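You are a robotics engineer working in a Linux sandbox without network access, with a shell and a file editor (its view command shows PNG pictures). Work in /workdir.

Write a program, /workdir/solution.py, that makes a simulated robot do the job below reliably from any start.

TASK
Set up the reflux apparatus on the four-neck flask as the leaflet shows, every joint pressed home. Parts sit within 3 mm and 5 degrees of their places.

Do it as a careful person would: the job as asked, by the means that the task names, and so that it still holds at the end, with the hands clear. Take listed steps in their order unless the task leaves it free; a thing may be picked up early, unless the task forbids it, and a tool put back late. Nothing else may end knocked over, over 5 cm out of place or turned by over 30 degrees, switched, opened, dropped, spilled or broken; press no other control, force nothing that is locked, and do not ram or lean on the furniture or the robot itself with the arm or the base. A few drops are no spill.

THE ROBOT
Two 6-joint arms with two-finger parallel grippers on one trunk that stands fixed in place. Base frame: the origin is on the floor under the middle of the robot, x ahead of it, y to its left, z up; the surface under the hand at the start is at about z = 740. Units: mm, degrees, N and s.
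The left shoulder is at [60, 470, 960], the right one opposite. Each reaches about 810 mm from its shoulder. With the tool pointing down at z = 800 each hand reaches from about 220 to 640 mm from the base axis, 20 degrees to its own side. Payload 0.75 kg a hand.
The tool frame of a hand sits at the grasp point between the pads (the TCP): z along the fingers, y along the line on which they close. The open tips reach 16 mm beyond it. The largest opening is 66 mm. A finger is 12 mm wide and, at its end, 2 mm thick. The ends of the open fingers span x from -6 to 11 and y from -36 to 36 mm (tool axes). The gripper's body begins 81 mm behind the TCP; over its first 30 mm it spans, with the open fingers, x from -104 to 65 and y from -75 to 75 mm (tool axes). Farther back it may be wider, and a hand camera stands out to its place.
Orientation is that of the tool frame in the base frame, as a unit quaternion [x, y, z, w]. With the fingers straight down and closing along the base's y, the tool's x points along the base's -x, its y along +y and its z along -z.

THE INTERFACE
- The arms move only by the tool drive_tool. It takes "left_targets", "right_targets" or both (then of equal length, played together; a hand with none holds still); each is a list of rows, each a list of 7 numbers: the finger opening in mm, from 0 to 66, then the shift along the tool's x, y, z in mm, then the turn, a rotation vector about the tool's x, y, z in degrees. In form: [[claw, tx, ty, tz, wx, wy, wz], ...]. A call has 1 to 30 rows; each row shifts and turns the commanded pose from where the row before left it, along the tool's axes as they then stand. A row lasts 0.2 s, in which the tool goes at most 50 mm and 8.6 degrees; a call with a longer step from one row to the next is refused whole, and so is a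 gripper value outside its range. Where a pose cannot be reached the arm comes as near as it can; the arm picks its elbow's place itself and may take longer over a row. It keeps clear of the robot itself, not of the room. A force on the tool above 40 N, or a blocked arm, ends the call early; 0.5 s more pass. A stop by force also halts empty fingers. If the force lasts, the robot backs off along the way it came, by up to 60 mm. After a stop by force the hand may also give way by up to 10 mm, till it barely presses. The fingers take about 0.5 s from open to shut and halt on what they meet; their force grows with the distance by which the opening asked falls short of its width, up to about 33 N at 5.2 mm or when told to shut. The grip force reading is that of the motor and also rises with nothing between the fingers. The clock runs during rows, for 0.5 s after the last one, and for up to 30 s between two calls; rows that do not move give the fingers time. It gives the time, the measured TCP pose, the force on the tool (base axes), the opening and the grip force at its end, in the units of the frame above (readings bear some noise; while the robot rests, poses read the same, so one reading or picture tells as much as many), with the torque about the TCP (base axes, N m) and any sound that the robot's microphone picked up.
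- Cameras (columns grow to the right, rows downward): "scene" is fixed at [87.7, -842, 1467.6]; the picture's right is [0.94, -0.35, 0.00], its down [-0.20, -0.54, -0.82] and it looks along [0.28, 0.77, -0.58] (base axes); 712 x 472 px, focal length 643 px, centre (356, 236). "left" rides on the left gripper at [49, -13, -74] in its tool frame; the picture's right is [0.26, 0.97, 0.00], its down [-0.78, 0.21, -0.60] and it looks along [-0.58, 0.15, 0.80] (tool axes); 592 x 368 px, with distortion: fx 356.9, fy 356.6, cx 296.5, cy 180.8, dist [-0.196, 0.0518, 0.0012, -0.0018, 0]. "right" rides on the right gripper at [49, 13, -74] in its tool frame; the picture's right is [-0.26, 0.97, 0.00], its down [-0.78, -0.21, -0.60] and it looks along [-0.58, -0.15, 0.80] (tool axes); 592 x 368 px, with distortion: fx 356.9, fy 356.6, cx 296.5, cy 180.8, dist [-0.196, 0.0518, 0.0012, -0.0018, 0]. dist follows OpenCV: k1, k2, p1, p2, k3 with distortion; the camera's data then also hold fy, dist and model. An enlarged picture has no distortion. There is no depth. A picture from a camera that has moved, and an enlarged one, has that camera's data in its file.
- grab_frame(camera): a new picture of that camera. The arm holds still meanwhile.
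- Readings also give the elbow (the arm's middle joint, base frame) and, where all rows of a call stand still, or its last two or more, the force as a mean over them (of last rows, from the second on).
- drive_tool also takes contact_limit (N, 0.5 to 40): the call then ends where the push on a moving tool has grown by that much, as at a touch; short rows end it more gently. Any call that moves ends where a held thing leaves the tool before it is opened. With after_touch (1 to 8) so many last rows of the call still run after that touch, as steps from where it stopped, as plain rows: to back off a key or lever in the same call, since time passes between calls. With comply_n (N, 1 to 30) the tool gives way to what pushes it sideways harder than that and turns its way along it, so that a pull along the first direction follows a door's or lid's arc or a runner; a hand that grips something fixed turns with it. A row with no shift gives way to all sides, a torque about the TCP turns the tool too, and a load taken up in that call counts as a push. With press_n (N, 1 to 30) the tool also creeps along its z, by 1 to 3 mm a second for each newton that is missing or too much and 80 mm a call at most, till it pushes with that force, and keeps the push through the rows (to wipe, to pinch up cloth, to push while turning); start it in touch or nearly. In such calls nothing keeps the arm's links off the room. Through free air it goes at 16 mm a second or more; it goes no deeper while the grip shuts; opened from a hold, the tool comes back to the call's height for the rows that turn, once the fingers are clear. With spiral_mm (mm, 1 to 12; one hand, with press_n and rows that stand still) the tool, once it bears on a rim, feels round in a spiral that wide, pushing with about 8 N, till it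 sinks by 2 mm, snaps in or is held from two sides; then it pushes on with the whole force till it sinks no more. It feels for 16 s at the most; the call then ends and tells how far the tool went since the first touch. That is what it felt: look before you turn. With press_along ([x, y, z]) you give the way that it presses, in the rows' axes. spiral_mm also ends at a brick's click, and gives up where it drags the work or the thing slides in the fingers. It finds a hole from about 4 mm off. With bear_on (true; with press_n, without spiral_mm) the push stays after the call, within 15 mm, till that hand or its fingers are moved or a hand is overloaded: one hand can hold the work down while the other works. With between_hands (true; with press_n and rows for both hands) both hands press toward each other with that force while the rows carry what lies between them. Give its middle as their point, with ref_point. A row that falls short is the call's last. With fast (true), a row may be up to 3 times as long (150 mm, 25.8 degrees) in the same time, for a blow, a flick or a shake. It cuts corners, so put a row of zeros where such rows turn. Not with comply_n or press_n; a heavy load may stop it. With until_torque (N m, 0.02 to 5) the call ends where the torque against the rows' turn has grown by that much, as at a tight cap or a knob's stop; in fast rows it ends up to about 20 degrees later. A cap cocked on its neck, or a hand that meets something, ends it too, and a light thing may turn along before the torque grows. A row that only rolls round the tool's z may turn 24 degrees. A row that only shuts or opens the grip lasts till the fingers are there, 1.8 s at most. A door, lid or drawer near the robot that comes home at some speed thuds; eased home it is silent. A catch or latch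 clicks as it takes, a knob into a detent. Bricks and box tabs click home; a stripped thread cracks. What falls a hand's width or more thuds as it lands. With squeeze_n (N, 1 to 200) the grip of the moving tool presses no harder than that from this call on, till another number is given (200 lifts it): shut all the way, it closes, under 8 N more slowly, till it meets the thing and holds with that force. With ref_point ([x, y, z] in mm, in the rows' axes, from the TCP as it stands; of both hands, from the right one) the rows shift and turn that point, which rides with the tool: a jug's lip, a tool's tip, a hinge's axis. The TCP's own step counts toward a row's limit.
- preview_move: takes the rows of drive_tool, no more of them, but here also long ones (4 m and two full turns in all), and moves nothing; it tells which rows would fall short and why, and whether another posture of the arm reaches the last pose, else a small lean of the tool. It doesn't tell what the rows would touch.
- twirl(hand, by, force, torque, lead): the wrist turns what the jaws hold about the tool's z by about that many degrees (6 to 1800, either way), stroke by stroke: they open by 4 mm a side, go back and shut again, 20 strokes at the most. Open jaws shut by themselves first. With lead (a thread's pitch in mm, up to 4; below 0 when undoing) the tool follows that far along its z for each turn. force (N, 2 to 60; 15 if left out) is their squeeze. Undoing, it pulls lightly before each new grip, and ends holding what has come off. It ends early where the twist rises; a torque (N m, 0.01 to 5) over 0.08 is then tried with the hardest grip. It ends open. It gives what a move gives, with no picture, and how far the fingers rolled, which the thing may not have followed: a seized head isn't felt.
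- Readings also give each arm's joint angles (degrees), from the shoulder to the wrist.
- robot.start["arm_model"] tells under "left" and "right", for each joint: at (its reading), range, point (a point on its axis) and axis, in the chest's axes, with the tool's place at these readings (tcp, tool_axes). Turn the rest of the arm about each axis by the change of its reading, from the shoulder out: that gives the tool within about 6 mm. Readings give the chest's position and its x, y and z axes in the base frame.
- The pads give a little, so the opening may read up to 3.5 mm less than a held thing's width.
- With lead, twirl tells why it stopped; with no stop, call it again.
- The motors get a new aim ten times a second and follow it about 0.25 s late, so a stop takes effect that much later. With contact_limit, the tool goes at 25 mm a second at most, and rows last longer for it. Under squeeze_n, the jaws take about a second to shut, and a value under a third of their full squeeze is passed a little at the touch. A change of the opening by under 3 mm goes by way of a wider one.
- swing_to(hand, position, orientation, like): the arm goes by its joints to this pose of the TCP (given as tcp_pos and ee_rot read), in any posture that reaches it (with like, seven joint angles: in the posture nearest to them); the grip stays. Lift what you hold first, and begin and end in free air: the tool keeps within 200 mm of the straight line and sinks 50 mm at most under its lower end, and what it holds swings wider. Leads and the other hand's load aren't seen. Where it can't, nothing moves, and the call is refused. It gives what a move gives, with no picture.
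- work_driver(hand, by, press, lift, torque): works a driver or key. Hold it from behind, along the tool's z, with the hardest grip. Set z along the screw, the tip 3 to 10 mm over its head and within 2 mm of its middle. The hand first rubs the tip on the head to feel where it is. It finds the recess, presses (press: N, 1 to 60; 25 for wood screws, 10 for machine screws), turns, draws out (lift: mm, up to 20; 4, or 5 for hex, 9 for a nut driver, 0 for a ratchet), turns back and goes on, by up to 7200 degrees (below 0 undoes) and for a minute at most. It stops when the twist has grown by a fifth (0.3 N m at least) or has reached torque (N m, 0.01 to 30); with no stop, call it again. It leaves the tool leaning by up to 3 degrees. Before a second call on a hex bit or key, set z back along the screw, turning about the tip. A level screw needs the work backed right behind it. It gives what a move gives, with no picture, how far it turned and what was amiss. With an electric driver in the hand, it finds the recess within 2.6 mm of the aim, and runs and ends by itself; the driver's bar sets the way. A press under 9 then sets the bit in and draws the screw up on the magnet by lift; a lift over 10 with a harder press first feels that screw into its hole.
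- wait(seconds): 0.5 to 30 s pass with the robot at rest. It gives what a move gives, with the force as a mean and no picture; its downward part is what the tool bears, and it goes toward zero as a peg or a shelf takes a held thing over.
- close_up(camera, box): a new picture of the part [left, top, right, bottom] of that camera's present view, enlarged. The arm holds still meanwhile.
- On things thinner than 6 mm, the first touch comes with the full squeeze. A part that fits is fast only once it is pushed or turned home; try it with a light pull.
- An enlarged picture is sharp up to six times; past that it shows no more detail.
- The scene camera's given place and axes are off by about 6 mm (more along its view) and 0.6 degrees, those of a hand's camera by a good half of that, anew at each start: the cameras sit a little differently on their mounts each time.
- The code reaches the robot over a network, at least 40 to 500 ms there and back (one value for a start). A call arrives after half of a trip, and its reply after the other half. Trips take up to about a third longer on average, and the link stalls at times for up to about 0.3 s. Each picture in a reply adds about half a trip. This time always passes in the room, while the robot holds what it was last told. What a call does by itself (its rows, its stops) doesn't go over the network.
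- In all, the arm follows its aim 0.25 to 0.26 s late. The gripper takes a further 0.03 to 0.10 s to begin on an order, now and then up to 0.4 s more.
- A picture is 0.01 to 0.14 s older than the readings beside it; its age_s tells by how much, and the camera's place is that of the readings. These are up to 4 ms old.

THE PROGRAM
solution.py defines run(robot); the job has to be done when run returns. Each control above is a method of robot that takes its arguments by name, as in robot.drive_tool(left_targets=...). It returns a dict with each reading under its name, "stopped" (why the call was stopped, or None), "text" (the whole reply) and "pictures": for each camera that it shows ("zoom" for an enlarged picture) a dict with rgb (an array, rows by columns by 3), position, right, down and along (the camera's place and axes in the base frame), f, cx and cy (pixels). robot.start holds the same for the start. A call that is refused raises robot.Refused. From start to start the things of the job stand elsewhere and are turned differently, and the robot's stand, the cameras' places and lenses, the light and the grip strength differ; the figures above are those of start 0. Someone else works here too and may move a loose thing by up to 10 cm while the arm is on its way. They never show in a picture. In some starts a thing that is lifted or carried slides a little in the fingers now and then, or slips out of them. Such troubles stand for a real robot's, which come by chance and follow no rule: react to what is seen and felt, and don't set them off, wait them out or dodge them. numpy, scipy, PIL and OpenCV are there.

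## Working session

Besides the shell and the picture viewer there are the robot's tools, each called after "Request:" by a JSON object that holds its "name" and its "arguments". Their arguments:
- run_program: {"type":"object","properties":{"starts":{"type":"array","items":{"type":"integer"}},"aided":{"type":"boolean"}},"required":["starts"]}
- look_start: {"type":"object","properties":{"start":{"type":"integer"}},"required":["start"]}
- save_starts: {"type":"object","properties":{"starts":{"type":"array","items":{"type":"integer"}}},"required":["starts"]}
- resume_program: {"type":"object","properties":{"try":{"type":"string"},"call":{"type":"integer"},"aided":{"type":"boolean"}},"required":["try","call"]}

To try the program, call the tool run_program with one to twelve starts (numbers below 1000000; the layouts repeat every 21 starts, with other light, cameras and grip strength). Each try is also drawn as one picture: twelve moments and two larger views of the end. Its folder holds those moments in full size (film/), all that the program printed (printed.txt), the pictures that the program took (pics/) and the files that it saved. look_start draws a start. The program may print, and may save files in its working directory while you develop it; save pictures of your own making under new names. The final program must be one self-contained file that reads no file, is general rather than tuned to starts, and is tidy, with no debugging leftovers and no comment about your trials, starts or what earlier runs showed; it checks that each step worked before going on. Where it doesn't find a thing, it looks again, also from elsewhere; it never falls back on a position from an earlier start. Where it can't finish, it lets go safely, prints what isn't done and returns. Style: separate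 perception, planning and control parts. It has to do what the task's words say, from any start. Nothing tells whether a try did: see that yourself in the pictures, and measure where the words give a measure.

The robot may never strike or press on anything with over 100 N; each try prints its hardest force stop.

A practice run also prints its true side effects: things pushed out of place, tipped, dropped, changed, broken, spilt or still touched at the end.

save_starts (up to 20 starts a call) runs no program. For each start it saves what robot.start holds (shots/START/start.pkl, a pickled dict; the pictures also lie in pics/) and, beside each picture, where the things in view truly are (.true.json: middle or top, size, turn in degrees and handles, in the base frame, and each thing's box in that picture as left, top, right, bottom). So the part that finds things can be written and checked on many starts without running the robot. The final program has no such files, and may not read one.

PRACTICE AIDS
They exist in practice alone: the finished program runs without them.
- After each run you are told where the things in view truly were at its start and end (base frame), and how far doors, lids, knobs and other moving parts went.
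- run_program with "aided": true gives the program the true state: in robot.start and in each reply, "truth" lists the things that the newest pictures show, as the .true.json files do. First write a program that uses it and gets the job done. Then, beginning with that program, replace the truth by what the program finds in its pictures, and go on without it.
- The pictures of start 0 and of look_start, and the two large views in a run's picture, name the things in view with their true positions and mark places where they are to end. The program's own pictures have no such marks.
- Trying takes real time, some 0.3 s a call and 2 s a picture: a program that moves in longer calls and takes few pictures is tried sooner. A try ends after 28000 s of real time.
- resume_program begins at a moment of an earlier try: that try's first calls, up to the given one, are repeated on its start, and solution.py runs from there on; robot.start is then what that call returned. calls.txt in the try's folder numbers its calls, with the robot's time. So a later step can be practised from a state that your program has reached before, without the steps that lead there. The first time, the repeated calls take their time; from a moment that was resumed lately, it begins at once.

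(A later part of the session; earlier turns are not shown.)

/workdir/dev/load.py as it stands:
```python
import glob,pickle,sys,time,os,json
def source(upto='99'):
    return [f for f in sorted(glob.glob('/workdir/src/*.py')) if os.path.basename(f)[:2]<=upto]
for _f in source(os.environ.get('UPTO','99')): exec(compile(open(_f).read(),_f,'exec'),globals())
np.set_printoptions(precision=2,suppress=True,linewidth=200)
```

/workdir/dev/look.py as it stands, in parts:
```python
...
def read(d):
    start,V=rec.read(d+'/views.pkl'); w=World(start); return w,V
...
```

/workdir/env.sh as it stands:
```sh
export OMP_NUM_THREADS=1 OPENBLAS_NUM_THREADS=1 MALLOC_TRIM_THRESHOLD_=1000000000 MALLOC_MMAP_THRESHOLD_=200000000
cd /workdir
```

```bash
cd /workdir; awk '{if($2>m)m=$2}END{print "max mem",m}' tmp/mem.log; sed 's/ gauge.*//' runs/027_start2017/log.txt | cut -c1-250 | grep -v "look_at" | tail -n +4 | awk '{print}' | head -120
```

```text
max mem 1827
  23   48  12   find adapter,septum,condenser,funnel,drying tube,stopper,thermometer,holder,rack,leaflet v8,9,10,11,12,13
  23   48  14    sept[1, 0, 0] adap[0, 0, 0] funn[0, -1, 1] cond[0, 0, 2] ther[-1, 0, 0] stop[0, 0, 0] dryi[1, 0, -1]
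  23   48  14   sept[1, 0, 0] adap[0, 0, 0] funn[0, -1, 1] cond[0, 0, 2] ther[-1, 0, 0] stop[0, 0, 0] dryi[1, 0, -1]
  26   48  15   find thermometer,holder v14,15,16
  37   82  22    ther[-1, 1, -1]
  37   82  22   over v14,15,16
  37   82  31   in_the_way funnel
  37   82  33  pick funnel <l h127 a20 o58 m10.1 stan [444, 71, 741] q[-51, 34, 79, 15, 51, -42]>
  41  104  33     track funnel True v24 3/1/0 103:0.88; funn[0, -1, 0]
  43  108  33     track funnel True v25 3/0/0 110:0.89; funn[1, -1, 0]
  47  115  34    close [ -1.2   2.1 133.6] [ -0.5   2.3 133.7] [ -0.8   0.6 134. ]
  47  115  34    width 30.5 of 32.0
  50  117  35    track funnel False v26,27 2/0/0 52:0.83; 3/0/0 121:0.26; funn[1, -1, 0]
  53  128  37    track funnel True v26,27,28 2/0/0 51:0.83; 2/0/0 122:0.29; 7/5/0 200:0.79; funn[1, -1, 0]
  53  128  42  put funnel <l h127 a19 o58 m8.5 stan [270, 131, 740] q[-61, 8, 121, 8, 32, -18]>
  58  146  43     track funnel True v29,30 2/0/0 48:0.89; 6/5/0 218:0.76; funn[0, -1, 0]
  60  152  44     track funnel True v29,30,31 2/0/0 47:0.88; 6/5/0 217:0.70; 5/4/0 145:0.71; funn[0, 0, 1]
  60  152  44    aim sd 0.60 change [-0.1  0.  -0.9 -0.1 -0.1  0. ]
  74  171  44   descend 38:-0.5/1.0 33:0.5/1.2 30:0.8/1.2 28:0.1/0.4 25:-1.1/1.7 23:0.1/1.3 20:0.6/1.2 18:0.1/1.6 13:0.0/1.5 9:0.0/1.3 4:0.7/1.3 2:0.3/1.1 0:1.2/1.2 -2:2.8/2.7 F [-1. -0.  7.] [-0. -1. -1.]
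  81  180  46   find holder,thermometer v32,33,34
  90  201  52    ther[-1, 1, 2]
  90  201  52   over v32,33,34
  90  201  58   in_the_way thermometer
  90  201  58  pick thermometer <l h107 a-55 o33 m10.4 stan [477, 131, 759] q[-21, 41, 83, -62, 67, -63]>
  93  214  59     track thermometer True v40 1/1/0 35:0.84; ther[0, 3, 2]
  95  217  59     track thermometer True v41 2/2/0 57:0.77; ther[0, 3, 0]
 100  226  59    close [ -1.5   5.5 111. ] [ -1.7   5.7 110.9] [ -1.2   5.3 111.1]
 100  226  59    width 5.6 of 7.0
 103  230  61    track thermometer True v42,43 1/0/0 31:0.80; 4/2/0 150:0.51; ther[-1, 1, 1]
 103  230  67  put thermometer <l h105 a-58 o33 m8.6 hold [478, 130, 756] q[-20, 43, 81, -64, 69, -61]>
 106  240  68     track thermometer True v44,45 1/0/0 30:0.83; 4/2/0 150:0.50; ther[0, 0, 2]
 108  248  70     track thermometer True v44,45,46 1/0/0 30:0.78; 4/2/0 150:0.59; 2/0/1 53:0.86; ther[0, 0, 1]
 110  252  70     track thermometer True v44,45,46,47 1/0/0 31:0.81; 4/2/0 151:0.61; 2/0/1 53:0.87; 2/1/1 57:0.93; ther[-1, -1, 1]
 110  252  70    aim sd 0.84 change [ 0.7  1.9  1.   1.1 -0.5 -0. ]
 125  274  71   descend 82:-1.2/0.5 77:-0.4/1.2 74:0.6/0.5 72:1.6/1.1 69:1.3/1.0 67:-0.2/0.3 64:-0.2/0.9 62:2.2/0.4 48:1.5/0.1 33:2.3/0.2 18:1.6/0.3 4:0.8/0.7 2:0.5/0.5 0:1.9/1.2 -2:3.4/1.4 F [2. 0. 4.] [-2. -4.  0.]
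 133  287  72   find holder,thermometer v48,49,50
 142  305  77    ther[-1, 0, 0]
 142  305  77   over v48,49,50
 142  305  84   in_the_way thermometer
 142  305  84  pick thermometer <l h107 a-55 o33 m10.2 stan [477, 131, 757] q[-21, 41, 82, -61, 66, -64]>
 145  317  85     track thermometer True v56 1/1/0 33:0.81; ther[0, 2, 0]
 147  320  85     track thermometer True v57 2/2/0 52:0.76; ther[0, 3, -1]
 152  329  85    close [ -1.5   5.5 111. ] [ -0.7   5.7 111.6] [ -1.    5.3 112.1]
 152  329  85    width 5.6 of 7.0
 155  333  87    track thermometer True v58,59 1/0/0 28:0.83; 4/2/0 149:0.54; ther[0, 0, 1]
 155  333  93  put thermometer <l h105 a-57 o33 m8.6 hold [477, 130, 756] q[-20, 43, 82, -63, 69, -62]>
 158  343  94     track thermometer True v60,61 1/0/0 29:0.83; 4/2/0 148:0.63; ther[0, 0, 1]
 160  350  95     track thermometer True v60,61,62 1/0/0 29:0.83; 4/2/0 148:0.62; 2/1/0 59:0.91; ther[0, 0, 1]
 162  354  96     track thermometer True v60,61,62,63 1/0/0 31:0.85; 4/2/0 149:0.60; 2/1/0 58:0.91; 3/1/1 98:0.89; ther[0, 1, 1]
 162  354  96    aim sd 1.78 change [-0.4 -0.7 -0.2 -1.3  0.4  0. ]
 170  366  96   !! the thermometer caught on its way in
 170  366  96  descend 82:0.9/0.2 77:-0.3/0.5 74:0.3/0.4 72:0.8/0.6 69:1.8/0.6 67:3.9/0.7 64:6.3/1.4 F [ 0.  0. -3.] [2. 6. 1.]
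 170  366 104  put thermometer <l h104 a-58 o33 m8.6 hold [477, 130, 756] q[-20, 43, 82, -64, 69, -61]>
 174  380 105     track thermometer True v64,65 1/0/0 29:0.83; 4/2/0 148:0.55; ther[0, 0, 2]
 176  387 106     track thermometer True v64,65,66 1/0/0 31:0.82; 4/2/0 148:0.44; 3/1/1 76:0.87; ther[0, 2, 0]
 178  392 108     track thermometer True v64,65,66,67 1/0/0 33:0.80; 4/2/0 149:0.53; 3/1/1 82:0.87; 2/1/1 62:0.81; ther[-1, -1, -2]
 178  392 108    aim sd 0.64 change [ 1.   1.4  3.   1.5 -1.1 -0. ]
 193  415 108   descend 82:-0.7/0.4 77:1.2/0.2 74:0.3/0.8 72:-0.1/1.0 69:0.1/1.5 67:1.2/1.2 64:0.9/1.6 62:-1.4/0.8 48:0.1/0.2 33:1.1/1.1 18:0.5/0.8 4:1.4/1.0 2:1.4/1.0 0:0.9/0.9 -2:1.3/1.2 F [-3.  2.  2.] [-1. -3.  0.]
 201  427 109   find holder,thermometer v68,69,70
 210  444 114    ther[0, 0, 0]
 210  444 114   over v68,69,70
 210  444 122   in_the_way thermometer
 210  444 123  pick thermometer <l h107 a-55 o33 m10.2 stan [477, 128, 756] q[-21, 41, 83, -62, 67, -63]>
 213  458 123     track thermometer True v76 1/1/0 35:0.89; ther[0, 1, 0]
 215  462 124     track thermometer True v77 2/2/0 54:0.78; ther[0, 1, -1]
 221  472 124    close [ -1.5   5.5 111. ] [ -1.4   5.2 110.8] [ -0.6   5.5 110.5]
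 221  472 124    width 5.8 of 7.0
 224  476 125    track thermometer True v78,79 1/0/0 36:0.79; 4/2/0 148:0.62; ther[0, 1, 0]
 224  476 138  put thermometer <l h105 a-58 o33 m8.6 hold [478, 129, 756] q[-20, 43, 82, -64, 69, -60]>
 227  493 140     track thermometer True v80,81 1/0/0 32:0.84; 4/3/0 148:0.63; ther[0, 0, 1]
 230  503 141     track thermometer True v80,81,82 1/0/0 31:0.84; 4/3/0 147:0.59; 2/0/1 49:0.90; ther[0, 0, 1]
 232  508 143     track thermometer True v80,81,82,83 1/0/0 33:0.86; 4/3/0 147:0.63; 2/0/1 50:0.88; 2/0/1 50:0.92; ther[0, 0, 0]
 232  508 143    aim sd 1.41 change [ 0.1  0.4 -0.5 -0.3  0.2 -0. ]
 247  530 143   descend 82:0.5/0.3 77:-2.8/2.1 74:-0.0/1.6 72:0.8/0.3 69:0.7/1.1 67:0.7/1.1 64:0.6/1.9 62:0.2/1.0 48:-0.3/0.4 33:-0.3/0.5 18:-0.1/1.3 4:0.6/1.3 2:0.1/1.5 0:1.6/1.6 -2:3.0/2.8 F [ 5. -0.  4.] [-2. -3. -0.]
 255  544 145   find holder,thermometer v84,85,86
 264  562 150    ther[-1, 1, 1]
 264  562 150   over v84,85,86
 264  562 160   in_the_way thermometer
 264  562 160  pick thermometer <l h107 a-55 o33 m10.2 stan [477, 131, 757] q[-21, 41, 82, -62, 67, -64]>
 267  578 161     track thermometer True v92 1/1/0 35:0.84; ther[0, 2, 0]
 269  582 161     track thermometer True v93 2/2/0 55:0.76; ther[1, 2, -1]
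 273  589 161    close [ -1.5   5.5 111. ] [ -1.7   5.1 111.4] [ -1.3   5.1 111.4]
 273  589 161    width 5.8 of 7.0
 276  593 163    track thermometer True v94,95 1/0/0 32:0.84; 4/3/0 149:0.64; ther[0, 0, 1]
 276  593 169  put thermometer <l h104 a-57 o33 m8.6 hold [477, 129, 756] q[-20, 43, 81, -64, 69, -61]>
 279  603 170     track thermometer True v96,97 1/0/0 30:0.81; 4/3/0 149:0.63; ther[0, 0, 1]
 282  613 171     track thermometer True v96,97,98 1/0/0 29:0.80; 4/3/0 149:0.67; 2/0/1 50:0.92; ther[1, 0, 1]
 284  617 173     track thermometer True v96,97,98,99 1/0/0 30:0.81; 4/3/0 150:0.64; 2/0/1 52:0.90; 2/0/1 52:0.89; ther[0, -1, 1]
 284  617 173    aim sd 0.96 change [ 0.4  1.1  0.3  0.9 -0.3 -0. ]
 298  638 173   descend 82:0.2/0.8 77:0.8/0.3 74:-2.3/1.6 72:-0.2/1.3 69:0.3/0.6 67:1.9/1.6 64:1.3/1.4 62:2.6/1.4 48:1.2/0.7 33:1.2/0.7 18:0.4/0.1 4:2.1/1.2 2:0.8/0.4 0:2.2/0.8 F [ 1. -0.  4.] [-1. -3.  0.]
 306  651 175   find holder,thermometer v100,101,102
 317  675 181    ther[0, 0, 0]
 317  675 181   over v100,101,102
 317  675 188   in_the_way thermometer
 317  675 189  pick thermometer <l h107 a-55 o33 m10.1 stan [476, 129, 756] q[-21, 41, 82, -62, 67, -63]>
 320  690 189     track thermometer True v109 1/1/0 35:0.87; ther[0, 1, 0]
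 322  694 190     track thermometer True v110 2/2/0 52:0.80; ther[1, 2, -1]
 326  701 190    close [ -1.5   5.5 111. ] [ -1.6   6.1 111.5] [ -1.2   5.4 111.4]
 326  701 190    width 5.8 of 7.0
 329  705 191    track thermometer True v111,112 1/0/0 32:0.81; 4/2/0 149:0.61; ther[0, 0, 0]
 329  705 197  put thermometer <l h106 a-56 o33 m4.6 stan [311, 210, 751] q[-62, 57, 63, 13, 91, -155]>
 333  721 199     track thermometer True v113,114 1/0/0 34:0.79; 2/1/1 48:0.62; ther[0, 0, 1]
 335  727 200     track thermometer True v113,114,115 1/0/0 34:0.79; 2/1/1 47:0.61; 2/1/0 13:0.61; ther[0, 0, 1]
 337  732 202     track thermometer True v113,114,115,116 1/0/0 34:0.79; 2/1/1 47:0.62; 2/1/0 13:0.61; 0/0/0 0:0.50; ther[0, 0, 0]
 337  732 202    aim sd 1.01 change [ 0.2  0.2 -0.  -0.  -0.  -0.3]
 352  755 202   descend 82:1.5/1.1 77:-0.0/1.5 74:0.3/1.5 72:-0.2/1.2 69:0.5/1.1 67:0.2/0.9 64:1.3/0.4 62:0.4/0.4 48:0.3/1.1 33:-0.1/1.1 18:0.7/1.1 4:1.4/0.4 2:1.0/0.6 0:1.1/0.9 -2:2.5/0.9 F [-3.  6.  6.] [-2. -2. -1.]
 359  781 206 end pics 117
```

```bash
cd /workdir; awk 'NR%8==1{printf "%s ",$0"|"}' tmp/mem.log; echo; sed 's/ gauge.*//' runs/027_start2018/log.txt | cut -c1-200 | grep -v "look_at" | sed 's/^\(....\) .... ... */\1 /' | awk 'NR>4' | grep -v "^.... in_the_way None" | head -175
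```

```text
23:23:08 380 0.27| 23:27:08 1619 3.15| 23:31:08 1591 0.97| 23:35:08 1582 0.89| 23:39:09 1085 1.60| 23:43:09 876 0.62| 23:47:09 519 0.15| 23:51:09 533 0.22| 23:55:10 548 0.14| 23:59:10 337 0.12| 00:03:10 255 0.00| 
  25 sept[0, 0, 0] adap[-1, 3, -1] funn[-1, 1, 1] cond[0, 0, 1] ther[1, 1, 0] stop[0, 0, 0] dryi[0, 0, 0]
  25 sept[0, 0, 0] adap[-1, 3, -1] funn[-1, 1, 1] cond[0, 0, 1] ther[1, 1, 0] stop[0, 0, 0] dryi[0, 0, 0]
  28 find holder v14,15,16
  33 
  33 over v14,15,16
  33 pick adapter <r h51 a-40 o37 m16.4 stan [556, -338, 744] q[-5, 48, 83, 46, 58, -136]>
  37 track adapter True v20 3/2/1 108:0.57; adap[-2, 4, 0]
  39 track adapter False v21 3/2/1 99:0.30; adap[-2, 4, 0]
  40 track adapter True v21,22 3/2/1 101:0.49; 2/1/0 97:0.73; adap[-2, 4, 1]
  45 close [-7.1  1.9 56.8] [-6.6  1.6 56.6] [-6.6  1.2 55.3]
  45 width 22.7 of 24.0
  46 !! the adapter slipped from the fingers
  50 find adapter v23,24,25
  59 adap[0, 0, -1]
  63 find holder v31,32,33
  71 
  71 over v31,32,33
  71 pick adapter <r h56 a-40 o37 m13.2 stan [567, -347, 748] q[-9, 55, 72, -134, -72, 57]>
  77 track adapter True v39 3/2/0 108:0.87; adap[1, 0, -1]
  79 track adapter True v40 3/2/0 96:0.83; adap[0, 0, 0]
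  87 close [-6.4  3.7 61.8] [-5.7  3.9 60.6] [-5.7  3.7 60.6]
  87 width 22.7 of 24.0
  90 track adapter True v41,42 3/0/0 37:0.75; 3/1/0 97:0.76; adap[1, -1, -3]
  90 put adapter <r h57 a-31 o50 m7.8 stan [450, -135, 861] q[36, 39, 59, 6, 93, -20]>
  96 track adapter True v43,44 3/1/0 37:0.88; 2/0/0 90:0.81; adap[0, 0, 0]
  99 track adapter True v43,44,45 3/1/0 37:0.88; 2/0/0 91:0.78; 2/0/0 89:0.69; adap[0, 0, 0]
  99 aim sd 0.63 change [ 0.  -0.3  0.9 -2.9  1.9  0.9]
 113 # drive_tool None ['heard: snap']
 113 descend 38:-2.0/4.6 33:1.3/0.8 30:-0.8/1.7 28:0.5/0.7 25:0.1/1.0 23:1.1/2.1 21:0.9/1.5 18:0.7/1.3 13:0.5/0.5 9:0.7/0.1 4:0.8/0.7 2:0.7/0.9 0:1.5/1.0 -2:1.7/1.0 F [-0.  5.  0.] [-2. -2.
 120 over v46,47,48 adap 1.2/0.1
 120 pick septum <r h40 a-20 o51 m17.8 stan [370, -129, 740] q[57, 33, 100, -30, 45, -79]>
 126 track septum True v49 3/3/0 52:0.82; sept[0, 0, 0]
 128 track septum True v50 3/2/1 30:0.88; sept[0, 0, 0]
 134 close [-2.3 -0.6 46.1] [-1.7 -0.3 46. ] [-1.4 -0.  46. ]
 134 width 23.9 of 25.2
 137 track septum True v51,52 3/2/0 31:0.87; 2/2/0 49:0.83; sept[0, 0, 0]
 137 put septum <r h40 a-20 o51 m8.5 stan [413, -98, 861] q[64, 22, 105, -65, 46, -70]>
 140 track septum True v53,54 3/0/0 31:0.82; 1/1/0 57:0.85; sept[0, -1, 0]
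 142 track septum True v53,54,55 3/0/0 31:0.82; 1/1/0 56:0.85; 3/0/0 55:0.75; sept[1, 0, 0]
 142 aim sd 0.50 change [-0.5  0.1  0.4  0.2 -0.8  0.1]
 157 # drive_tool None ['heard: snap']
 157 descend 38:-0.4/1.5 33:-0.7/1.9 30:-0.2/0.7 28:-0.9/1.0 25:-0.1/0.7 23:1.3/1.5 20:2.7/2.0 18:-0.1/1.1 13:1.0/1.5 9:0.7/1.1 4:0.3/0.7 2:1.6/0.6 0:1.9/0.8 -2:2.9/0.8 -3:3.6/0.9 F [-3.  3
 164 find funnel v56,57,58
 173 funn[-1, 0, 1]
 173 over v56,57,58 adap 0.6/0.6 sept 0.5/0.1
 173 pick condenser <l h110 a-40 o60 m23.5 stan [624, 145, 741] q[-22, 46, 66, -38, 38, -131]>
 177 track condenser True v64 6/6/0 189:0.76; cond[0, 0, 1]
 179 track condenser True v65 6/6/0 205:0.79; cond[0, 0, 1]
 187 close [  4.5   0.  115.4] [  4.9   0.3 114.1] [  4.7  -0.1 115. ]
 187 width 32.8 of 34.0
 190 track condenser True v66,67 5/1/0 102:0.91; 0/0/0 0:0.50; cond[0, 1, -2]
 190 hand_over condenser <l h111 a-40 o47 m8.4 stan [415, -136, 1068] q[-71, 22, 70, 36, 34, -140]> <r h62 a-70 o47 m8.4 stan [415, -136, 1068] q[38, -6, 101, 32, 51, 56]>
 194 track condenser True v68,69 6/0/0 100:0.85; 0/0/0 0:0.50; cond[2, 2, 0]
 197 track condenser True v70 4/2/1 81:0.90; cond[2, 2, 0]
 199 track condenser True v71 4/2/0 96:0.90; cond[2, 2, -1]
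 205 close [-3.3 -5.7 64.4] [-4.1 -5.  64.3] [-3.7 -5.4 63.9]
 205 width 32.7 of 34.0
 210 track condenser True v72,73 4/1/0 91:0.86; 1/0/0 17:0.35; cond[0, 1, 1]
 210 put condenser <r h61 a-70 o60 m8.2 stan [450, -98, 866] q[65, 44, 73, -71, 85, -56]>
 217 track condenser True v74,75 4/0/0 91:0.84; 4/1/0 173:0.75; cond[0, 0, 0]
 220 track condenser True v74,75,76 4/0/0 90:0.83; 4/1/0 172:0.77; 3/1/1 115:0.76; cond[0, 0, 0]
 220 !! the condenser sits otherwise in the fingers than it did
 220 put condenser <r h61 a-70 o60 m8.4 stan [450, -98, 866] q[64, 51, 60, -67, 95, -59]>
 224 track condenser True v77,78 4/0/0 90:0.89; 4/1/0 175:0.79; cond[0, 0, 1]
 226 track condenser True v77,78,79 4/0/0 90:0.89; 4/1/0 175:0.77; 3/0/0 86:0.76; cond[0, -1, 0]
 226 aim sd 0.49 change [ 0.1  0.1  0.2  0.1  0.2 -0.2]
 244 # drive_tool None ['heard: snap']
 244 descend 44:-1.0/1.3 39:-1.9/0.8 36:-1.0/0.0 34:1.4/0.5 31:-0.6/0.5 29:1.5/0.7 26:3.2/2.2 24:2.6/0.4 19:0.2/0.2 14:1.8/0.3 9:1.8/1.0 4:2.1/0.8 2:1.3/0.2 0:1.8/0.4 -2:2.8/0.4 -3:4.1/0.4 
 251 find funnel v80,81,82
 260 funn[-1, 0, 1]
 260 over v80,81,82 adap 0.6/0.7 sept 0.4/0.2 cond 0.4/0.6
 260 pick funnel <r h103 a-70 o58 m18.0 stan [434, -187, 741] q[53, 29, 131, -133, 55, -9]>
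 265 track funnel True v88 5/5/0 167:0.80; funn[-1, 0, 1]
 267 track funnel True v89 5/5/0 175:0.75; funn[-1, 0, 0]
 274 close [  0.    6.6 105.4] [ -0.4   6.6 105. ] [ -0.2   6.6 105.3]
 274 width 30.9 of 32.0
 277 track funnel True v90,91 6/5/0 144:0.73; 6/4/0 237:0.74; funn[-1, 0, 0]
 277 put funnel <r h103 a-70 o58 m8.4 stan [450, -61, 862] q[69, 44, 70, -80, 72, -92]>
 281 track funnel True v92,93 6/3/0 144:0.58; 3/0/0 124:0.64; funn[1, -1, -1]
 283 track funnel True v92,93,94 6/4/0 149:0.57; 3/0/0 115:0.50; 4/0/1 138:0.53; funn[0, -8, -13]
 283 !! the funnel sits otherwise in the fingers than it did
 283 put funnel <r h118 a-70 o57 m8.6 stan [450, -61, 862] q[69, 45, 65, -78, 74, -95]>
 287 track funnel True v95,96 6/3/0 146:0.63; 4/0/0 125:0.72; funn[0, -3, -2]
 289 track funnel False v95,96,97 6/4/0 149:0.57; 3/0/0 122:0.54; 5/1/1 161:0.40; funn[0, -8, -13]
 289 !! the views of the funnel do not agree
 289 put funnel <r h118 a-70 o57 m8.6 stan [450, -61, 862] q[69, 45, 65, -78, 74, -95]>
 293 track funnel True v98,99 6/3/0 146:0.59; 2/0/0 119:0.69; funn[1, -3, -3]
 295 track funnel True v98,99,100 6/4/0 151:0.57; 3/0/0 120:0.56; 3/0/2 141:0.66; funn[0, -11, -18]
 295 !! the funnel sits otherwise in the fingers than it did
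 295 put funnel <r h124 a-70 o57 m8.6 stan [450, -61, 862] q[69, 45, 64, -77, 74, -97]>
 299 track funnel True v101,102 6/3/0 147:0.60; 2/0/0 118:0.63; funn[1, -4, -4]
 301 track funnel True v101,102,103 6/4/0 146:0.56; 2/0/0 107:0.53; 4/0/1 142:0.55; funn[0, -7, -12]
 301 !! the funnel sits otherwise in the fingers than it did
 301 put funnel <r h117 a-70 o57 m8.6 stan [450, -61, 862] q[69, 45, 65, -78, 74, -95]>
 305 track funnel True v104,105 6/3/0 146:0.61; 2/0/0 118:0.73; funn[2, -3, -2]
 307 track funnel True v104,105,106 6/3/0 147:0.66; 2/1/0 118:0.74; 5/0/0 146:0.54; funn[2, -3, -2]
 307 !! the funnel sits otherwise in the fingers than it did
 307 put funnel <r h106 a-69 o57 m8.6 stan [450, -61, 862] q[69, 44, 68, -77, 72, -94]>
 311 track funnel True v107,108 6/3/0 146:0.63; 3/1/0 119:0.62; funn[1, -3, -2]
 313 track funnel True v107,108,109 6/3/0 148:0.66; 3/1/0 120:0.82; 4/0/0 128:0.78; funn[0, -1, 0]
 313 aim sd 0.39 change [ 1.3 -1.6 -2.4 -0.1 -0.1 -0.1]
 327 # drive_tool None ['heard: snap']
 327 descend 38:-0.4/1.9 33:-0.5/0.5 30:1.6/0.6 28:-0.8/0.2 25:-0.4/0.3 23:-0.1/0.8 21:-0.6/0.9 18:0.3/1.3 13:-0.5/1.1 9:-0.4/0.4 4:0.9/0.8 2:-0.5/0.8 0:1.2/0.8 -2:1.4/0.3 F [-2.  2. -0.] [
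 335 over v110,111,112 adap 0.6/0.8 sept 0.3/0.3 cond 0.7/0.5 funn 0.5/0.8
 335 pick drying tube <r h59 a-40 o53 m18.5 stan [294, -334, 741] q[50, 26, 119, -28, 70, -15]>
 340 track drying tube True v113 4/4/0 90:0.88; dryi[0, 0, 0]
 342 track drying tube True v114 4/1/1 77:0.83; dryi[0, -1, 0]
 346 close [-2.2  3.9 64.4] [-2.1  4.3 65. ] [-1.4  3.8 64.5]
 346 width 25.1 of 27.0
 349 track drying tube True v115,116 4/1/0 36:0.89; 2/2/0 20:0.82; dryi[0, -2, -1]
 349 put drying tube <r h60 a-37 o52 m8.4 cond [450, -98, 1029] q[56, 22, 61, -34, 78, -110]>
 354 track drying tube True v117,118 4/1/0 36:0.87; 2/1/1 54:0.40; dryi[1, 1, 0]
 356 track drying tube True v117,118,119 4/1/0 36:0.86; 2/1/1 54:0.51; 3/0/0 72:0.68; dryi[0, 0, 0]
 358 track drying tube True v117,118,119,120 4/1/0 36:0.86; 2/1/1 54:0.50; 3/0/0 72:0.67; 3/0/0 76:0.65; dryi[0, 0, 0]
 358 aim sd 0.71 change [ 1.3  0.1 -0.8 -0.1 -2.3  0. ]
 372 # drive_tool None ['heard: snap']
 372 descend 38:-0.9/2.1 33:1.1/0.7 30:1.2/1.0 28:-1.4/1.0 25:0.7/0.3 23:-0.5/1.1 21:0.0/0.5 18:0.1/0.8 13:0.1/1.4 9:0.5/1.2 4:-0.0/1.0 2:-0.1/0.6 0:1.2/0.5 -2:1.9/0.3 F [ 5. -2.  0.] [2. 4
 379 find septum,funnel v121,122,123
 430 !! the septum cannot be found
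 433 find septum v154,155,156
 459 sept[0, -5, 0]
 464 over v172,173,174 adap 0.5/0.9 cond 0.2/0.4 funn 2.7/1.2 dryi 0.5/0.3
 464 pick stopper <r h42 a70 o51 m15.7 stan [504, -179, 741] q[36, 43, 120, 5, -55, 6]>
 468 track stopper True v175 2/0/0 89:0.70; stop[-1, -1, 0]
 470 track stopper True v176 2/0/0 76:0.73; stop[-2, -1, 0]
 475 close [-3.3 -5.7 43.9] [-2.5 -6.1 44.2] [-2.5 -6.1 44.4]
 475 width 25.0 of 25.2
 478 track stopper True v177,178 2/0/0 80:0.83; 0/0/0 16:0.48; stop[0, 0, 0]
 478 put stopper <r h42 a75 o52 m8.4 funn [450, 12, 999] q[61, 24, 77, -49, 33, 40]>
 483 track stopper True v179,180 2/0/0 79:0.82; 2/1/0 51:0.61; stop[1, 0, 0]
 485 track stopper True v179,180,181 2/0/0 80:0.79; 2/1/0 52:0.68; 3/2/0 34:0.75; stop[0, -1, 0]
 487 track stopper True v179,180,181,182 2/0/0 81:0.77; 2/1/0 51:0.66; 3/2/0 33:0.73; 3/1/0 42:0.67; stop[0, 0, 0]
 487 aim sd 0.62 change [ 0.  -0.3  0.4 -1.1  1.9 -1.1]
 496 !! the stopper caught on its way in
 496 descend 38:0.5/0.6 33:-1.2/0.5 30:-0.4/0.3 28:-0.7/0.4 25:0.4/1.0 23:2.4/1.4 20:4.7/1.6 18:7.2/1.8 F [ 0. -0.  1.] [-3. -6. -2.]
 496 put stopper <r h42 a73 o51 m8.6 funn [450, 12, 999] q[61, 25, 75, -45, 36, 37]>
 500 track stopper True v183,184 2/0/0 83:0.75; 2/1/0 51:0.72; stop[0, -1, 0]
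 502 track stopper True v183,184,185 2/0/0 83:0.74; 2/1/0 51:0.71; 3/1/0 35:0.74; stop[0, 0, 0]
 502 aim sd 0.62 change [ 0.5  0.4 -0.  -1.   1.1 -0.7]
 520 # drive_tool None ['heard: snap']
 520 descend 38:0.9/0.4 33:-2.5/1.2 30:-0.5/1.0 28:0.2/1.4 25:-0.1/1.0 23:0.7/1.2 20:3.1/1.3 18:1.6/1.5 13:1.2/1.7 9:2.0/2.3 4:2.4/2.3 2:2.9/2.3 0:3.7/2.3 -2:4.6/2.2 -3:5.3/2.1 -4:5.2/2.4 -
 527 find funnel v186,187,188
 562 !! the funnel cannot be found
 565 find funnel v207,208,209
 573 funn[-4, 4, 13]
 578 find septum v215,216,217
 598 sept[0, -1, 2]
 598 over v215,216,217 adap 0.4/1.0 sept 2.3/4.4 cond 0.2/0.3 dryi 0.9/0.3
 598 pick stopper <l h42 a40 o51 m18.1 stan [450, 10, 997] q[-33, 20, 90, 96, -41, -90]>
 603 track stopper True v230 2/2/0 85:0.75; stop[0, -1, -1]
 605 track stopper True v231 2/1/0 81:0.87; stop[0, 0, -1]
 610 close [-2.2  3.9 46.9] [-2.2  3.4 46.7] [-2.1  3.4 46.9]
 610 width 25.1 of 25.2
 611 # drive_tool None ['heard: pop']
 613 track stopper True v232,233 3/1/0 69:0.80; 0/0/0 0:0.50; stop[0, -1, 0]
 613 put stopper <l h41 a27 o51 m8.5 stan [311, 34, 740] q[-50, 34, 99, 137, -33, -105]>
 616 track stopper False v234,235 3/0/2 69:0.10; 1/0/1 20:0.17; stop[1, 8, -10]
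 618 track stopper False v234,235,236 3/0/2 69:0.10; 1/0/1 20:0.17; 3/1/1 69:0.22; stop[1, 8, -10]
 620 track stopper False v234,235,236,237 3/0/2 69:0.10; 1/0/1 20:0.17; 3/1/1 69:0.22; 3/1/1 75:0.19; stop[1, 8, -10]
 620 !! the stopper has shifted in the fingers
 620 put stopper <l h33 a-21 o51 m8.2 stan [315, 31, 740] q[-53, 36, 96, -26, 33, -64]>
 627 track stopper True v238,239 3/2/0 34:0.84; 0/0/0 5:0.33; stop[0, 6, -7]
 629 track stopper True v238,239,240 3/2/0 34:0.89; 0/0/0 0:0.50; 2/2/0 54:0.50; stop[-2, 6, -3]
 631 track stopper True v238,239,240,241 3/2/0 29:0.85; 0/0/0 0:0.50; 2/2/0 53:0.51; 3/2/0 30:0.35; stop[-1, 8, -3]
 631 !! the stopper sits otherwise in the fingers than it did
 631 put stopper <l h36 a-36 o51 m8.4 stan [308, 24, 740] q[-49, 35, 104, -68, 30, -52]>
 635 track stopper True v242,243 3/2/0 29:0.82; 0/0/0 0:0.50; stop[-4, 6, -4]
 637 track stopper True v242,243,244 3/2/0 31:0.83; 0/0/0 0:0.50; 3/2/1 65:0.40; stop[-2, 6, -3]
 639 track stopper False v242,243,244,245 3/2/0 29:0.82; 0/0/0 0:0.50; 3/2/1 69:0.16; 3/2/1 59:0.30; stop[-4, 6, -4]
 639 !! the views of the stopper do not agree
 639 put stopper <l h36 a-36 o51 m8.6 stan [307, 35, 740] q[-45, 38, 97, -58, 45, -43]>
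 643 track stopper True v246,247 3/2/0 29:0.85; 0/0/0 0:0.50; stop[-2, 7, -3]
 645 track stopper True v246,247,248 3/2/0 32:0.86; 0/0/0 0:0.50; 3/2/1 57:0.33; stop[0, 7, -4]
 647 track stopper False v246,247,248,249 3/2/0 29:0.82; 0/0/0 0:0.50; 3/2/1 59:0.24; 3/3/0 62:0.35; stop[-2, 6, -4]
 647 !! the views of the stopper do not agree
```

```bash
cd /workdir; . ./env.sh; cat dev/look.py; cat dev/zoom.py; cat dev/labels.py | head -40; python3 dev/look.py 027_start2018 20 21 92 93 94 109
```

```text
"""python3 dev/look.py run i j k ...: views with the estimate and the found marks drawn in"""
import sys; sys.path.insert(0,'/workdir/dev')
from load import *
import rec
def read(d):
    start,V=rec.read(d+'/views.pkl'); w=World(start); return w,V
def restore(w,v):
    for k,x in v['world'].items(): setattr(w,k,copy.copy(x))
    w.clutter=Solids(*v['clutter']); p=Picture.__new__(Picture); p.__dict__.update(v['picture']); p.rgb=rec.rgb(v)
    return View(p,Marks(**v['marks']),v['postures'],v['openings'])
def draw(w,view,k=1.3,outline=True):
    p=view.picture; im=cv2.resize(p.rgb[...,::-1],None,fx=k,fy=k,interpolation=cv2.INTER_CUBIC); eye=w.eye(p.camera,view.postures); sc=w.screens(p.camera,view.postures,view.openings)
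    for n in w.anchors if outline else ():
        F=w.frame(n,view.postures); pts,_=visible_outline(p,eye,SHAPES[n],F,sc)
        for u in p.pixels(carry(inverse(eye)@F,pts))*k if len(pts) else (): cv2.circle(im,(int(u[0]*8-4),int(u[1]*8-4)),6,(0,255,0),-1,cv2.LINE_AA,3)
    m=view.marks
    for l,r,s,lv in zip(m.labels,m.rays,m.scores,m.levels):
        if s>.4:
            u=p.pixels(np.r_[r,1])*k; c=(0,0,255) if lv==1 else (255,0,255); cv2.drawMarker(im,(int(u[0]),int(u[1])),c,0,7)
            if lv==1: cv2.putText(im,LABELS[l][:2]+LABELS[l].split()[-1][:2],(int(u[0])+4,int(u[1])),0,.35,c,1)
    return im
if __name__=='__main__':
    d=glob.glob('/workdir/runs/'+sys.argv[1]+'*')[0] if '/' not in sys.argv[1] else sys.argv[1]; w,V=read(d); V={v['i']:v for v in V}; ims=[]
    for a in sys.argv[2:]:
        i=int(a.rstrip('r')); im=draw(w,restore(w,V[i]),outline=a[-1]!='r'); im=cv2.resize(im,(770,480),interpolation=cv2.INTER_AREA); cv2.putText(im,'%d %s'%(i,V[i]['cam']),(5,18),0,.6,(0,0,255),2); ims.append(im)
    ims+=[ims[0]*0]*(len(ims)%2); cv2.imwrite('/workdir/tmp/v.png',np.vstack([np.hstack(ims[i:i+2]) for i in range(0,len(ims),2)]))
"""python3 dev/zoom.py run name i j ...: crops about a thing, raw and with its outline (green: edge found, red: none)"""
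import sys; sys.path.insert(0,'/workdir/dev')
from look import *
def crop(w,view,name,H=700,Wd=250):
    p=view.picture; eye=w.eye(p.camera,view.postures); F=w.frame(name,view.postures); rel=inverse(eye)@F; S=SHAPES[name]
    a,b=p.pixels(carry(rel,[(0,0,0),(0,0,S.length)])); sc=p.focal[0]/max(carry(rel,S.length/2*UP)[2],60); L=max(norm(b-a)+40*sc,60*sc); k=min(H/L,Wd/(50*sc)); d=unit(a-b); R=np.array([[d[1],-d[0]],d])*k; t=np.array([Wd/2,H/2])-R@((a+b)/2)
    raw=cv2.warpAffine(p.rgb[...,::-1].copy(),np.c_[R,t+R@[.5,.5]-.5],(Wd,H),flags=cv2.INTER_CUBIC); im=raw.copy()
    P,D=visible_outline(p,eye,S,F,w.screens(p.camera,view.postures,view.openings))
    if len(P):
        c=trace(p,rel,P,D,.6)[1]
        for u,x in zip(p.pixels(carry(rel,P))@R.T+t,c): cv2.circle(im,(int(u[0]*8-4),int(u[1]*8-4)),8,(0,255*x,255*(1-x)),-1,cv2.LINE_AA,3)
    return np.vstack([raw,im]) if H<400 else np.hstack([raw,im])
if __name__=='__main__':
    w,V=read(glob.glob('/workdir/runs/'+sys.argv[1]+'*')[0]); V={v['i']:v for v in V}; n=[k for k in SHAPES if k.startswith(sys.argv[2])][0]
    cv2.imwrite('/workdir/tmp/v.png',np.hstack([crop(w,restore(w,V[int(i)]),n,700 if SHAPES[n].length>100 else 350) for i in sys.argv[3:]]))
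"""marks of every well-posed picture of the given runs -> marks.pkl in each"""
from fitthings import *
LABELS=sorted({l for s in SHAPES.values() for l,_ in s.marks})+['clutter','tray']
def marks_of(p,C,poses,other,bodies):
    out=[]; solids={k:shape_of(k).solids.at(F) for k,F in poses.items()}; I=inverse(C)
    items=[(k,[l for l,_ in shape_of(k).marks],carry(F,[m for _,m in shape_of(k).marks])) for k,F in poses.items()]
    for i,t in enumerate(other):
        solids[i]=others_of([t]); items.append((i,['tray' if t['size'][2]<35 and t['size'][0]>100 else 'clutter'],np.array([t['centre']],float)))
    for k,L,X in items:
        Y=carry(I,X); ok=p.shows(Y,-12)
        if not ok.any(): continue
        S=bodies
        for j,s in solids.items():
            if j!=k: S=S+s
        vis=in_sight(X,C[:3,3],S,3 if k in PARTS else 8)&p.shows(Y,1)
        if k in('stand','holder','rack'): vis&=in_sight(X,C[:3,3],solids[k],20)|np.isin(L,['stand liquid','stand clamp'])
        if str(k)[:4]=='leaf': vis&=carry(inverse(poses[k]),C[:3,3])[0]<-60
        for l,u,y,v in zip(np.array(L)[ok],p.pixels(Y[ok]),Y[ok],vis[ok]): out.append((LABELS.index(l),*u,p.focal[0]/y[2],v))
    return np.array(out,'f4').reshape(-1,5)
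if __name__=='__main__':
  for d in sys.argv[1:]:
    start,K,pics=load_run(d); D=pickle.load(open(d+'/fit.pkl','rb')); M=Model(K,pics); M.x=D['x']; out=[]
    for p,q in zip(pics,D['q']):
        C=D['Ts'][p.g]
        if q<.38 and not(q==0 and D['n'][p.g]>40): continue
        out.append(dict(jpg=p.raw['jpg'],marks=marks_of(p,C,D['poses'],D['other'],screens_for(K,M,p,{},Solids(),C)),cam=p.camera))
    pickle.dump(out,open(d+'/marks.pkl','wb')); print(d,len(out),len(pics),sum(o['marks'][:,4].sum() for o in out),flush=True)
```

View /workdir/tmp/v.png

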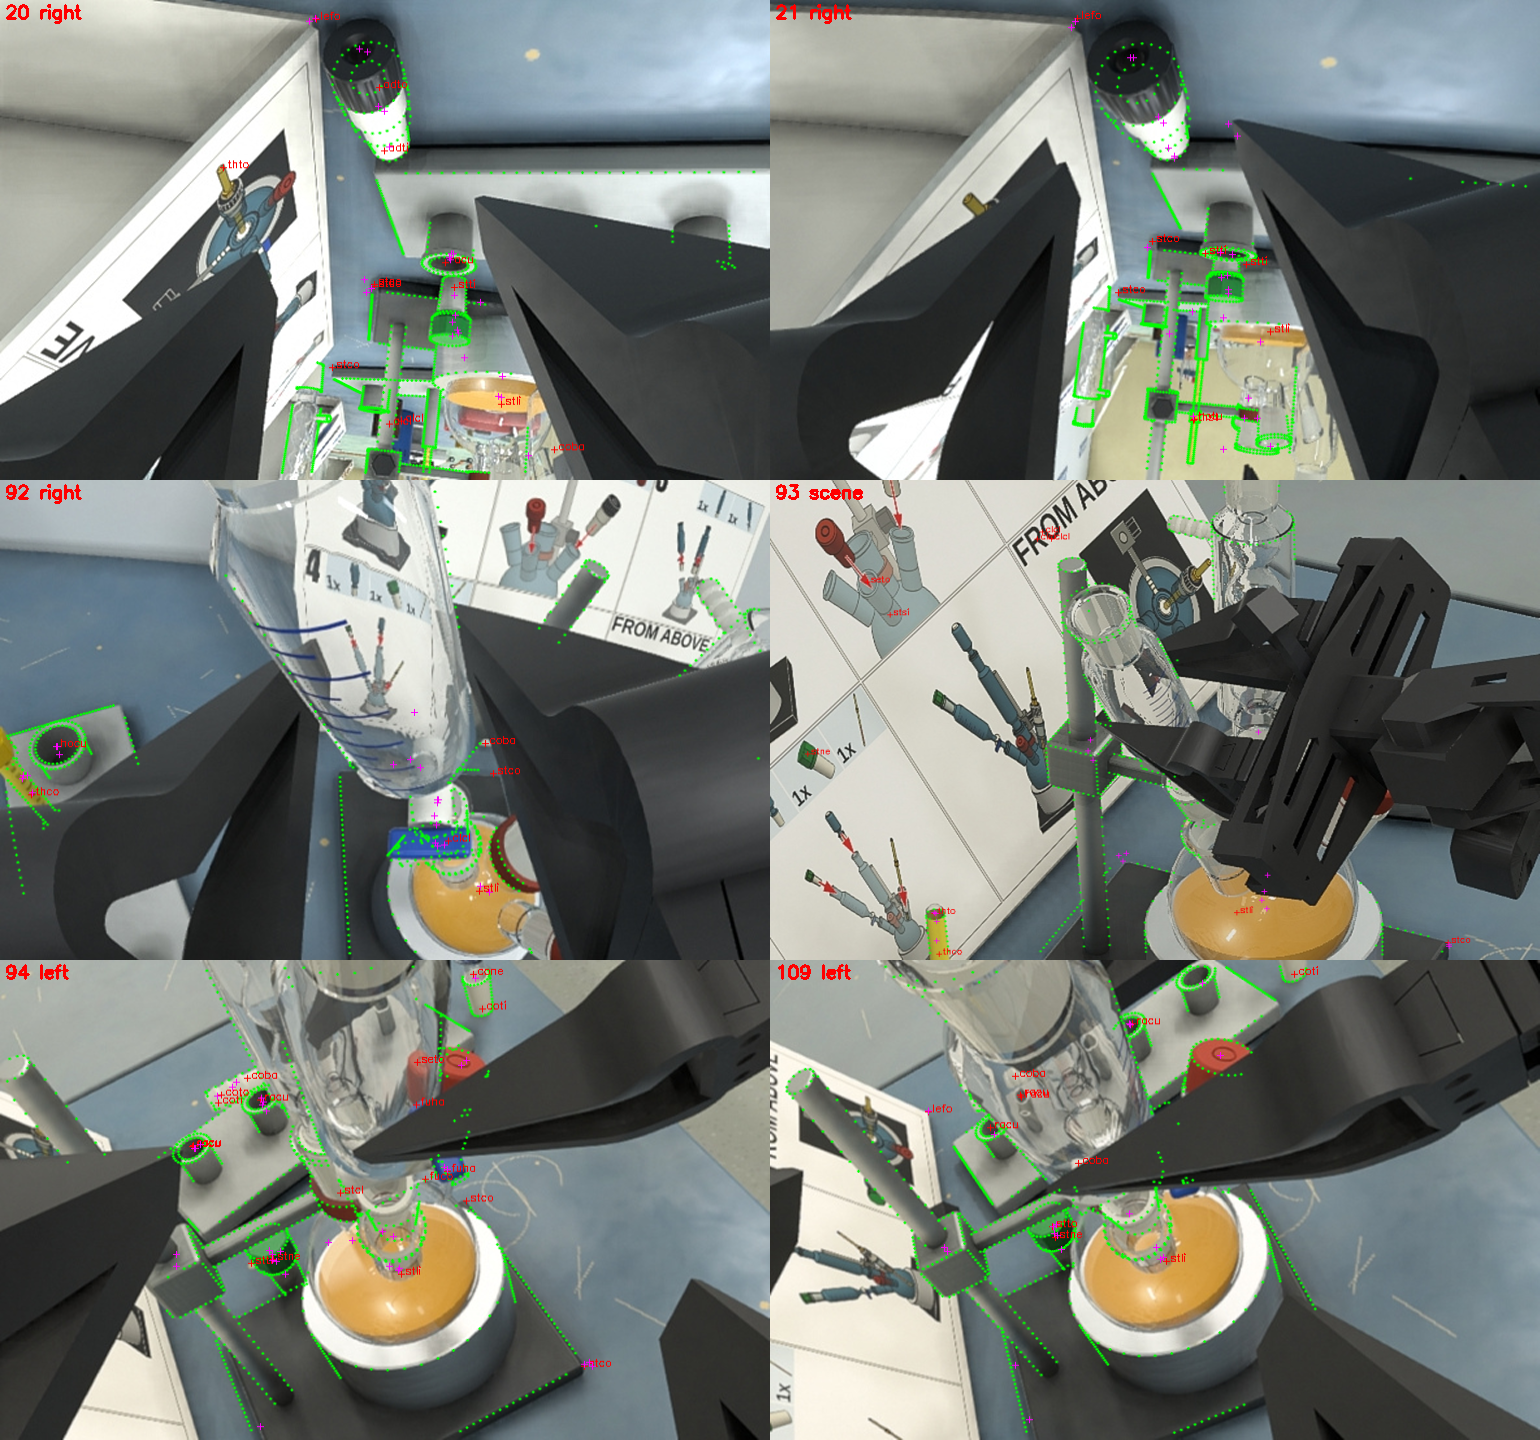

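```bash
cd /workdir; . ./env.sh; python3 - <<'EOF'
import sys; sys.path.insert(0,'/workdir/dev')
from look import *
w,V=read('runs/027_start2019')
for v in V[-6:-5]+V[-1:]:
    print(v['i'],v['cam'])
    for t in v['truth']:
        if any(k in t['name'] for k in('sept','adap','funn','cond','ther','stop','dry')): print(t)
EOF
for s in 2020 2022 2023 2024; do echo == $s; grep -B4 '!!' runs/027_start$s/log.txt | sed 's/ gauge.*//' | cut -c1-190| sed 's/^\(....\) .... ... */\1 /' | grep -v look_at; done; grep -h " find " runs/027_*/log.txt | grep -v leaflet | awk '{$1=$2=$3="";$NF="";print}' | sort | uniq -c
```

```text
89 scene
{'name': 'red septum', 'centre': [403.0, 100.0, 880.0], 'size': [26.0, 26.0, 42.0], 'yaw': 156.0, 'tilt': 27, 'foot_top_z': [854.0, 906.0]}
{'name': 'thermometer adapter', 'centre': [450.0, 50.0, 887.0], 'size': [24.0, 24.0, 58.0], 'yaw': 12.0, 'tilt': 27, 'foot_top_z': [855.0, 919.0]}
{'name': 'dropping funnel', 'centre': [447.0, 178.0, 942.0], 'size': [32.0, 39.0, 181.0], 'yaw': -90.0, 'tilt': 27, 'foot_top_z': [854.0, 1030.0]}
{'name': 'bulb condenser', 'centre': [460.0, 100.0, 961.0], 'size': [34.0, 55.0, 189.0], 'yaw': -89.0, 'tilt': 0, 'foot_top_z': [866.0, 1055.0]}
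{'name': 'yellow thermometer', 'centre': [451.0, -21.0, 1023.0], 'size': [14.0, 12.0, 210.0], 'yaw': -67.0, 'tilt': 28, 'foot_top_z': [926.0, 1120.0]}
{'name': 'green stopper', 'centre': [450.0, 218.0, 1019.0], 'size': [27.0, 27.0, 44.0], 'yaw': 103.0, 'tilt': 27, 'foot_top_z': [992.0, 1046.0]}
{'name': 'drying tube', 'centre': [450.0, 100.0, 1072.0], 'size': [27.0, 27.0, 86.0], 'yaw': 163.0, 'tilt': 0, 'foot_top_z': [1029.0, 1115.0]}
94 scene
{'name': 'red septum', 'centre': [403.0, 100.0, 880.0], 'size': [26.0, 26.0, 42.0], 'yaw': 156.0, 'tilt': 27, 'foot_top_z': [854.0, 906.0]}
{'name': 'thermometer adapter', 'centre': [450.0, 50.0, 887.0], 'size': [24.0, 24.0, 58.0], 'yaw': 12.0, 'tilt': 27, 'foot_top_z': [855.0, 919.0]}
{'name': 'dropping funnel', 'centre': [447.0, 178.0, 942.0], 'size': [32.0, 39.0, 181.0], 'yaw': -90.0, 'tilt': 27, 'foot_top_z': [854.0, 1030.0]}
{'name': 'bulb condenser', 'centre': [460.0, 100.0, 961.0], 'size': [34.0, 55.0, 189.0], 'yaw': -89.0, 'tilt': 0, 'foot_top_z': [866.0, 1055.0]}
{'name': 'yellow thermometer', 'centre': [450.0, 52.0, 882.0], 'size': [14.0, 12.0, 210.0], 'yaw': -66.0, 'tilt': 27, 'foot_top_z': [784.0, 979.0]}
{'name': 'green stopper', 'centre': [450.0, 218.0, 1019.0], 'size': [27.0, 27.0, 44.0], 'yaw': 103.0, 'tilt': 27, 'foot_top_z': [992.0, 1046.0]}
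{'name': 'drying tube', 'centre': [450.0, 100.0, 1072.0], 'size': [27.0, 27.0, 86.0], 'yaw': 163.0, 'tilt': 0, 'foot_top_z': [1029.0, 1115.0]}
== 2020
 124 put condenser <l h176 a-54 o50 m8.2 stan [452, 49, 866] q[-61, 25, 74, -126, -60, -78]>
 128 track condenser True v41,42 7/0/0 86:0.93; 6/5/0 196:0.77; cond[0, 1, 0]
 132 track condenser True v41,42,43 7/0/0 85:0.92; 6/5/0 195:0.76; 4/2/0 128:0.72; cond[0, 0, 1]
 132 !! the condenser sits otherwise in the fingers than it did
--
 189 put funnel <l h169 a-49 o52 m8.1 stan [452, 85, 861] q[-14, 33, 79, -72, 94, -50]>
 195 track funnel True v54,55 7/0/1 72:0.74; 7/3/1 246:0.77; funn[1, 1, -2]
 198 track funnel False v54,55,56 7/0/1 108:0.61; 7/3/1 245:0.58; 5/0/2 144:0.26; funn[4, 7, -4]
 198 !! the views of the funnel do not agree
 198 put funnel <l h169 a-49 o50 m8.6 stan [452, 85, 861] q[-14, 33, 79, -72, 94, -50]>
 203 track funnel True v57,58 7/0/2 70:0.67; 7/3/1 243:0.79; funn[2, 3, -2]
 206 track funnel True v57,58,59 7/0/2 71:0.82; 7/3/1 246:0.72; 5/5/0 170:0.47; funn[0, 0, -1]
 206 !! the funnel sits otherwise in the fingers than it did
== 2022
 266 track stopper True v73,74,75 3/1/0 28:0.87; 3/1/2 88:0.56; 3/0/1 106:0.84; stop[-1, 0, 0]
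 268 track stopper False v73,74,75,76 3/1/0 27:0.81; 3/1/2 79:0.49; 3/0/1 106:0.74; 3/0/1 107:0.67; stop[0, 0, 0]
 268 !! the views of the stopper do not agree
== 2023
 176 put condenser <r h86 a-70 o60 m8.2 stan [452, -196, 866] q[20, 11, 126, 112, 46, 42]>
 181 track condenser True v56,57 3/2/0 102:0.81; 2/2/0 100:0.76; cond[-1, -1, 0]
 183 track condenser True v56,57,58 3/2/0 102:0.81; 2/2/0 100:0.72; 3/0/0 86:0.81; cond[0, 0, 0]
 183 !! the condenser sits otherwise in the fingers than it did
--
 227 width 30.7 of 32.0
 230 track funnel True v66,67 6/2/0 79:0.88; 1/0/0 30:0.76; funn[-1, 2, 0]
 230 hand_over funnel <r h105 a-50 o45 m8.2 stan [446, 203, 1002] q[76, 50, 50, -104, 42, -111]> <l h166 a20 o36 m8.4 stan [446, 203, 1002] q[-62, -21, 113, 33, 53, 63]>
 232 # drive_tool None ['right hand out of reach, approached as far as the arm can: row 19 (row 19: the arm is stretched; short by 22.0 mm and 4.0 degrees)']
 232 !! the right arm did not get where it was sent
--
 306 track drying tube True v85,86,87 4/1/0 74:0.71; 3/2/1 55:0.82; 2/1/0 67:0.73; dryi[0, -1, 0]
 308 track drying tube True v85,86,87,88 4/2/0 74:0.62; 3/2/1 54:0.76; 2/1/0 68:0.65; 2/0/0 60:0.66; dryi[-1, -1, -1]
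 308 !! the drying tube sits otherwise in the fingers than it did
== 2024
 204 close [-6.8 -0.9 72.2] [-7.3 -1.2 72.7] [-6.8 -1.3 72.8]
 204 width 25.6 of 27.0
 207 track drying tube True v58,59 2/0/0 26:0.85; 1/1/0 0:0.50; dryi[0, 1, 1]
 207 put drying tube <l h72 a80 o53 m8.4 cond [398, -152, 1028] q[-70, 38, 57, 75, 34, -82]>
 207 !! the left arm finds no free way
      1    find adapter 
      4    find funnel 
      2    find holder 
      5    find holder,thermometer 
      2    find septum 
      1    find septum,funnel 
      1    find stopper 
      1    find thermometer,holder 
```

```bash
cd /workdir; . ./env.sh; python3 dev/look.py 027_start2017 14 15 16 27
```

```text
(no output)
```

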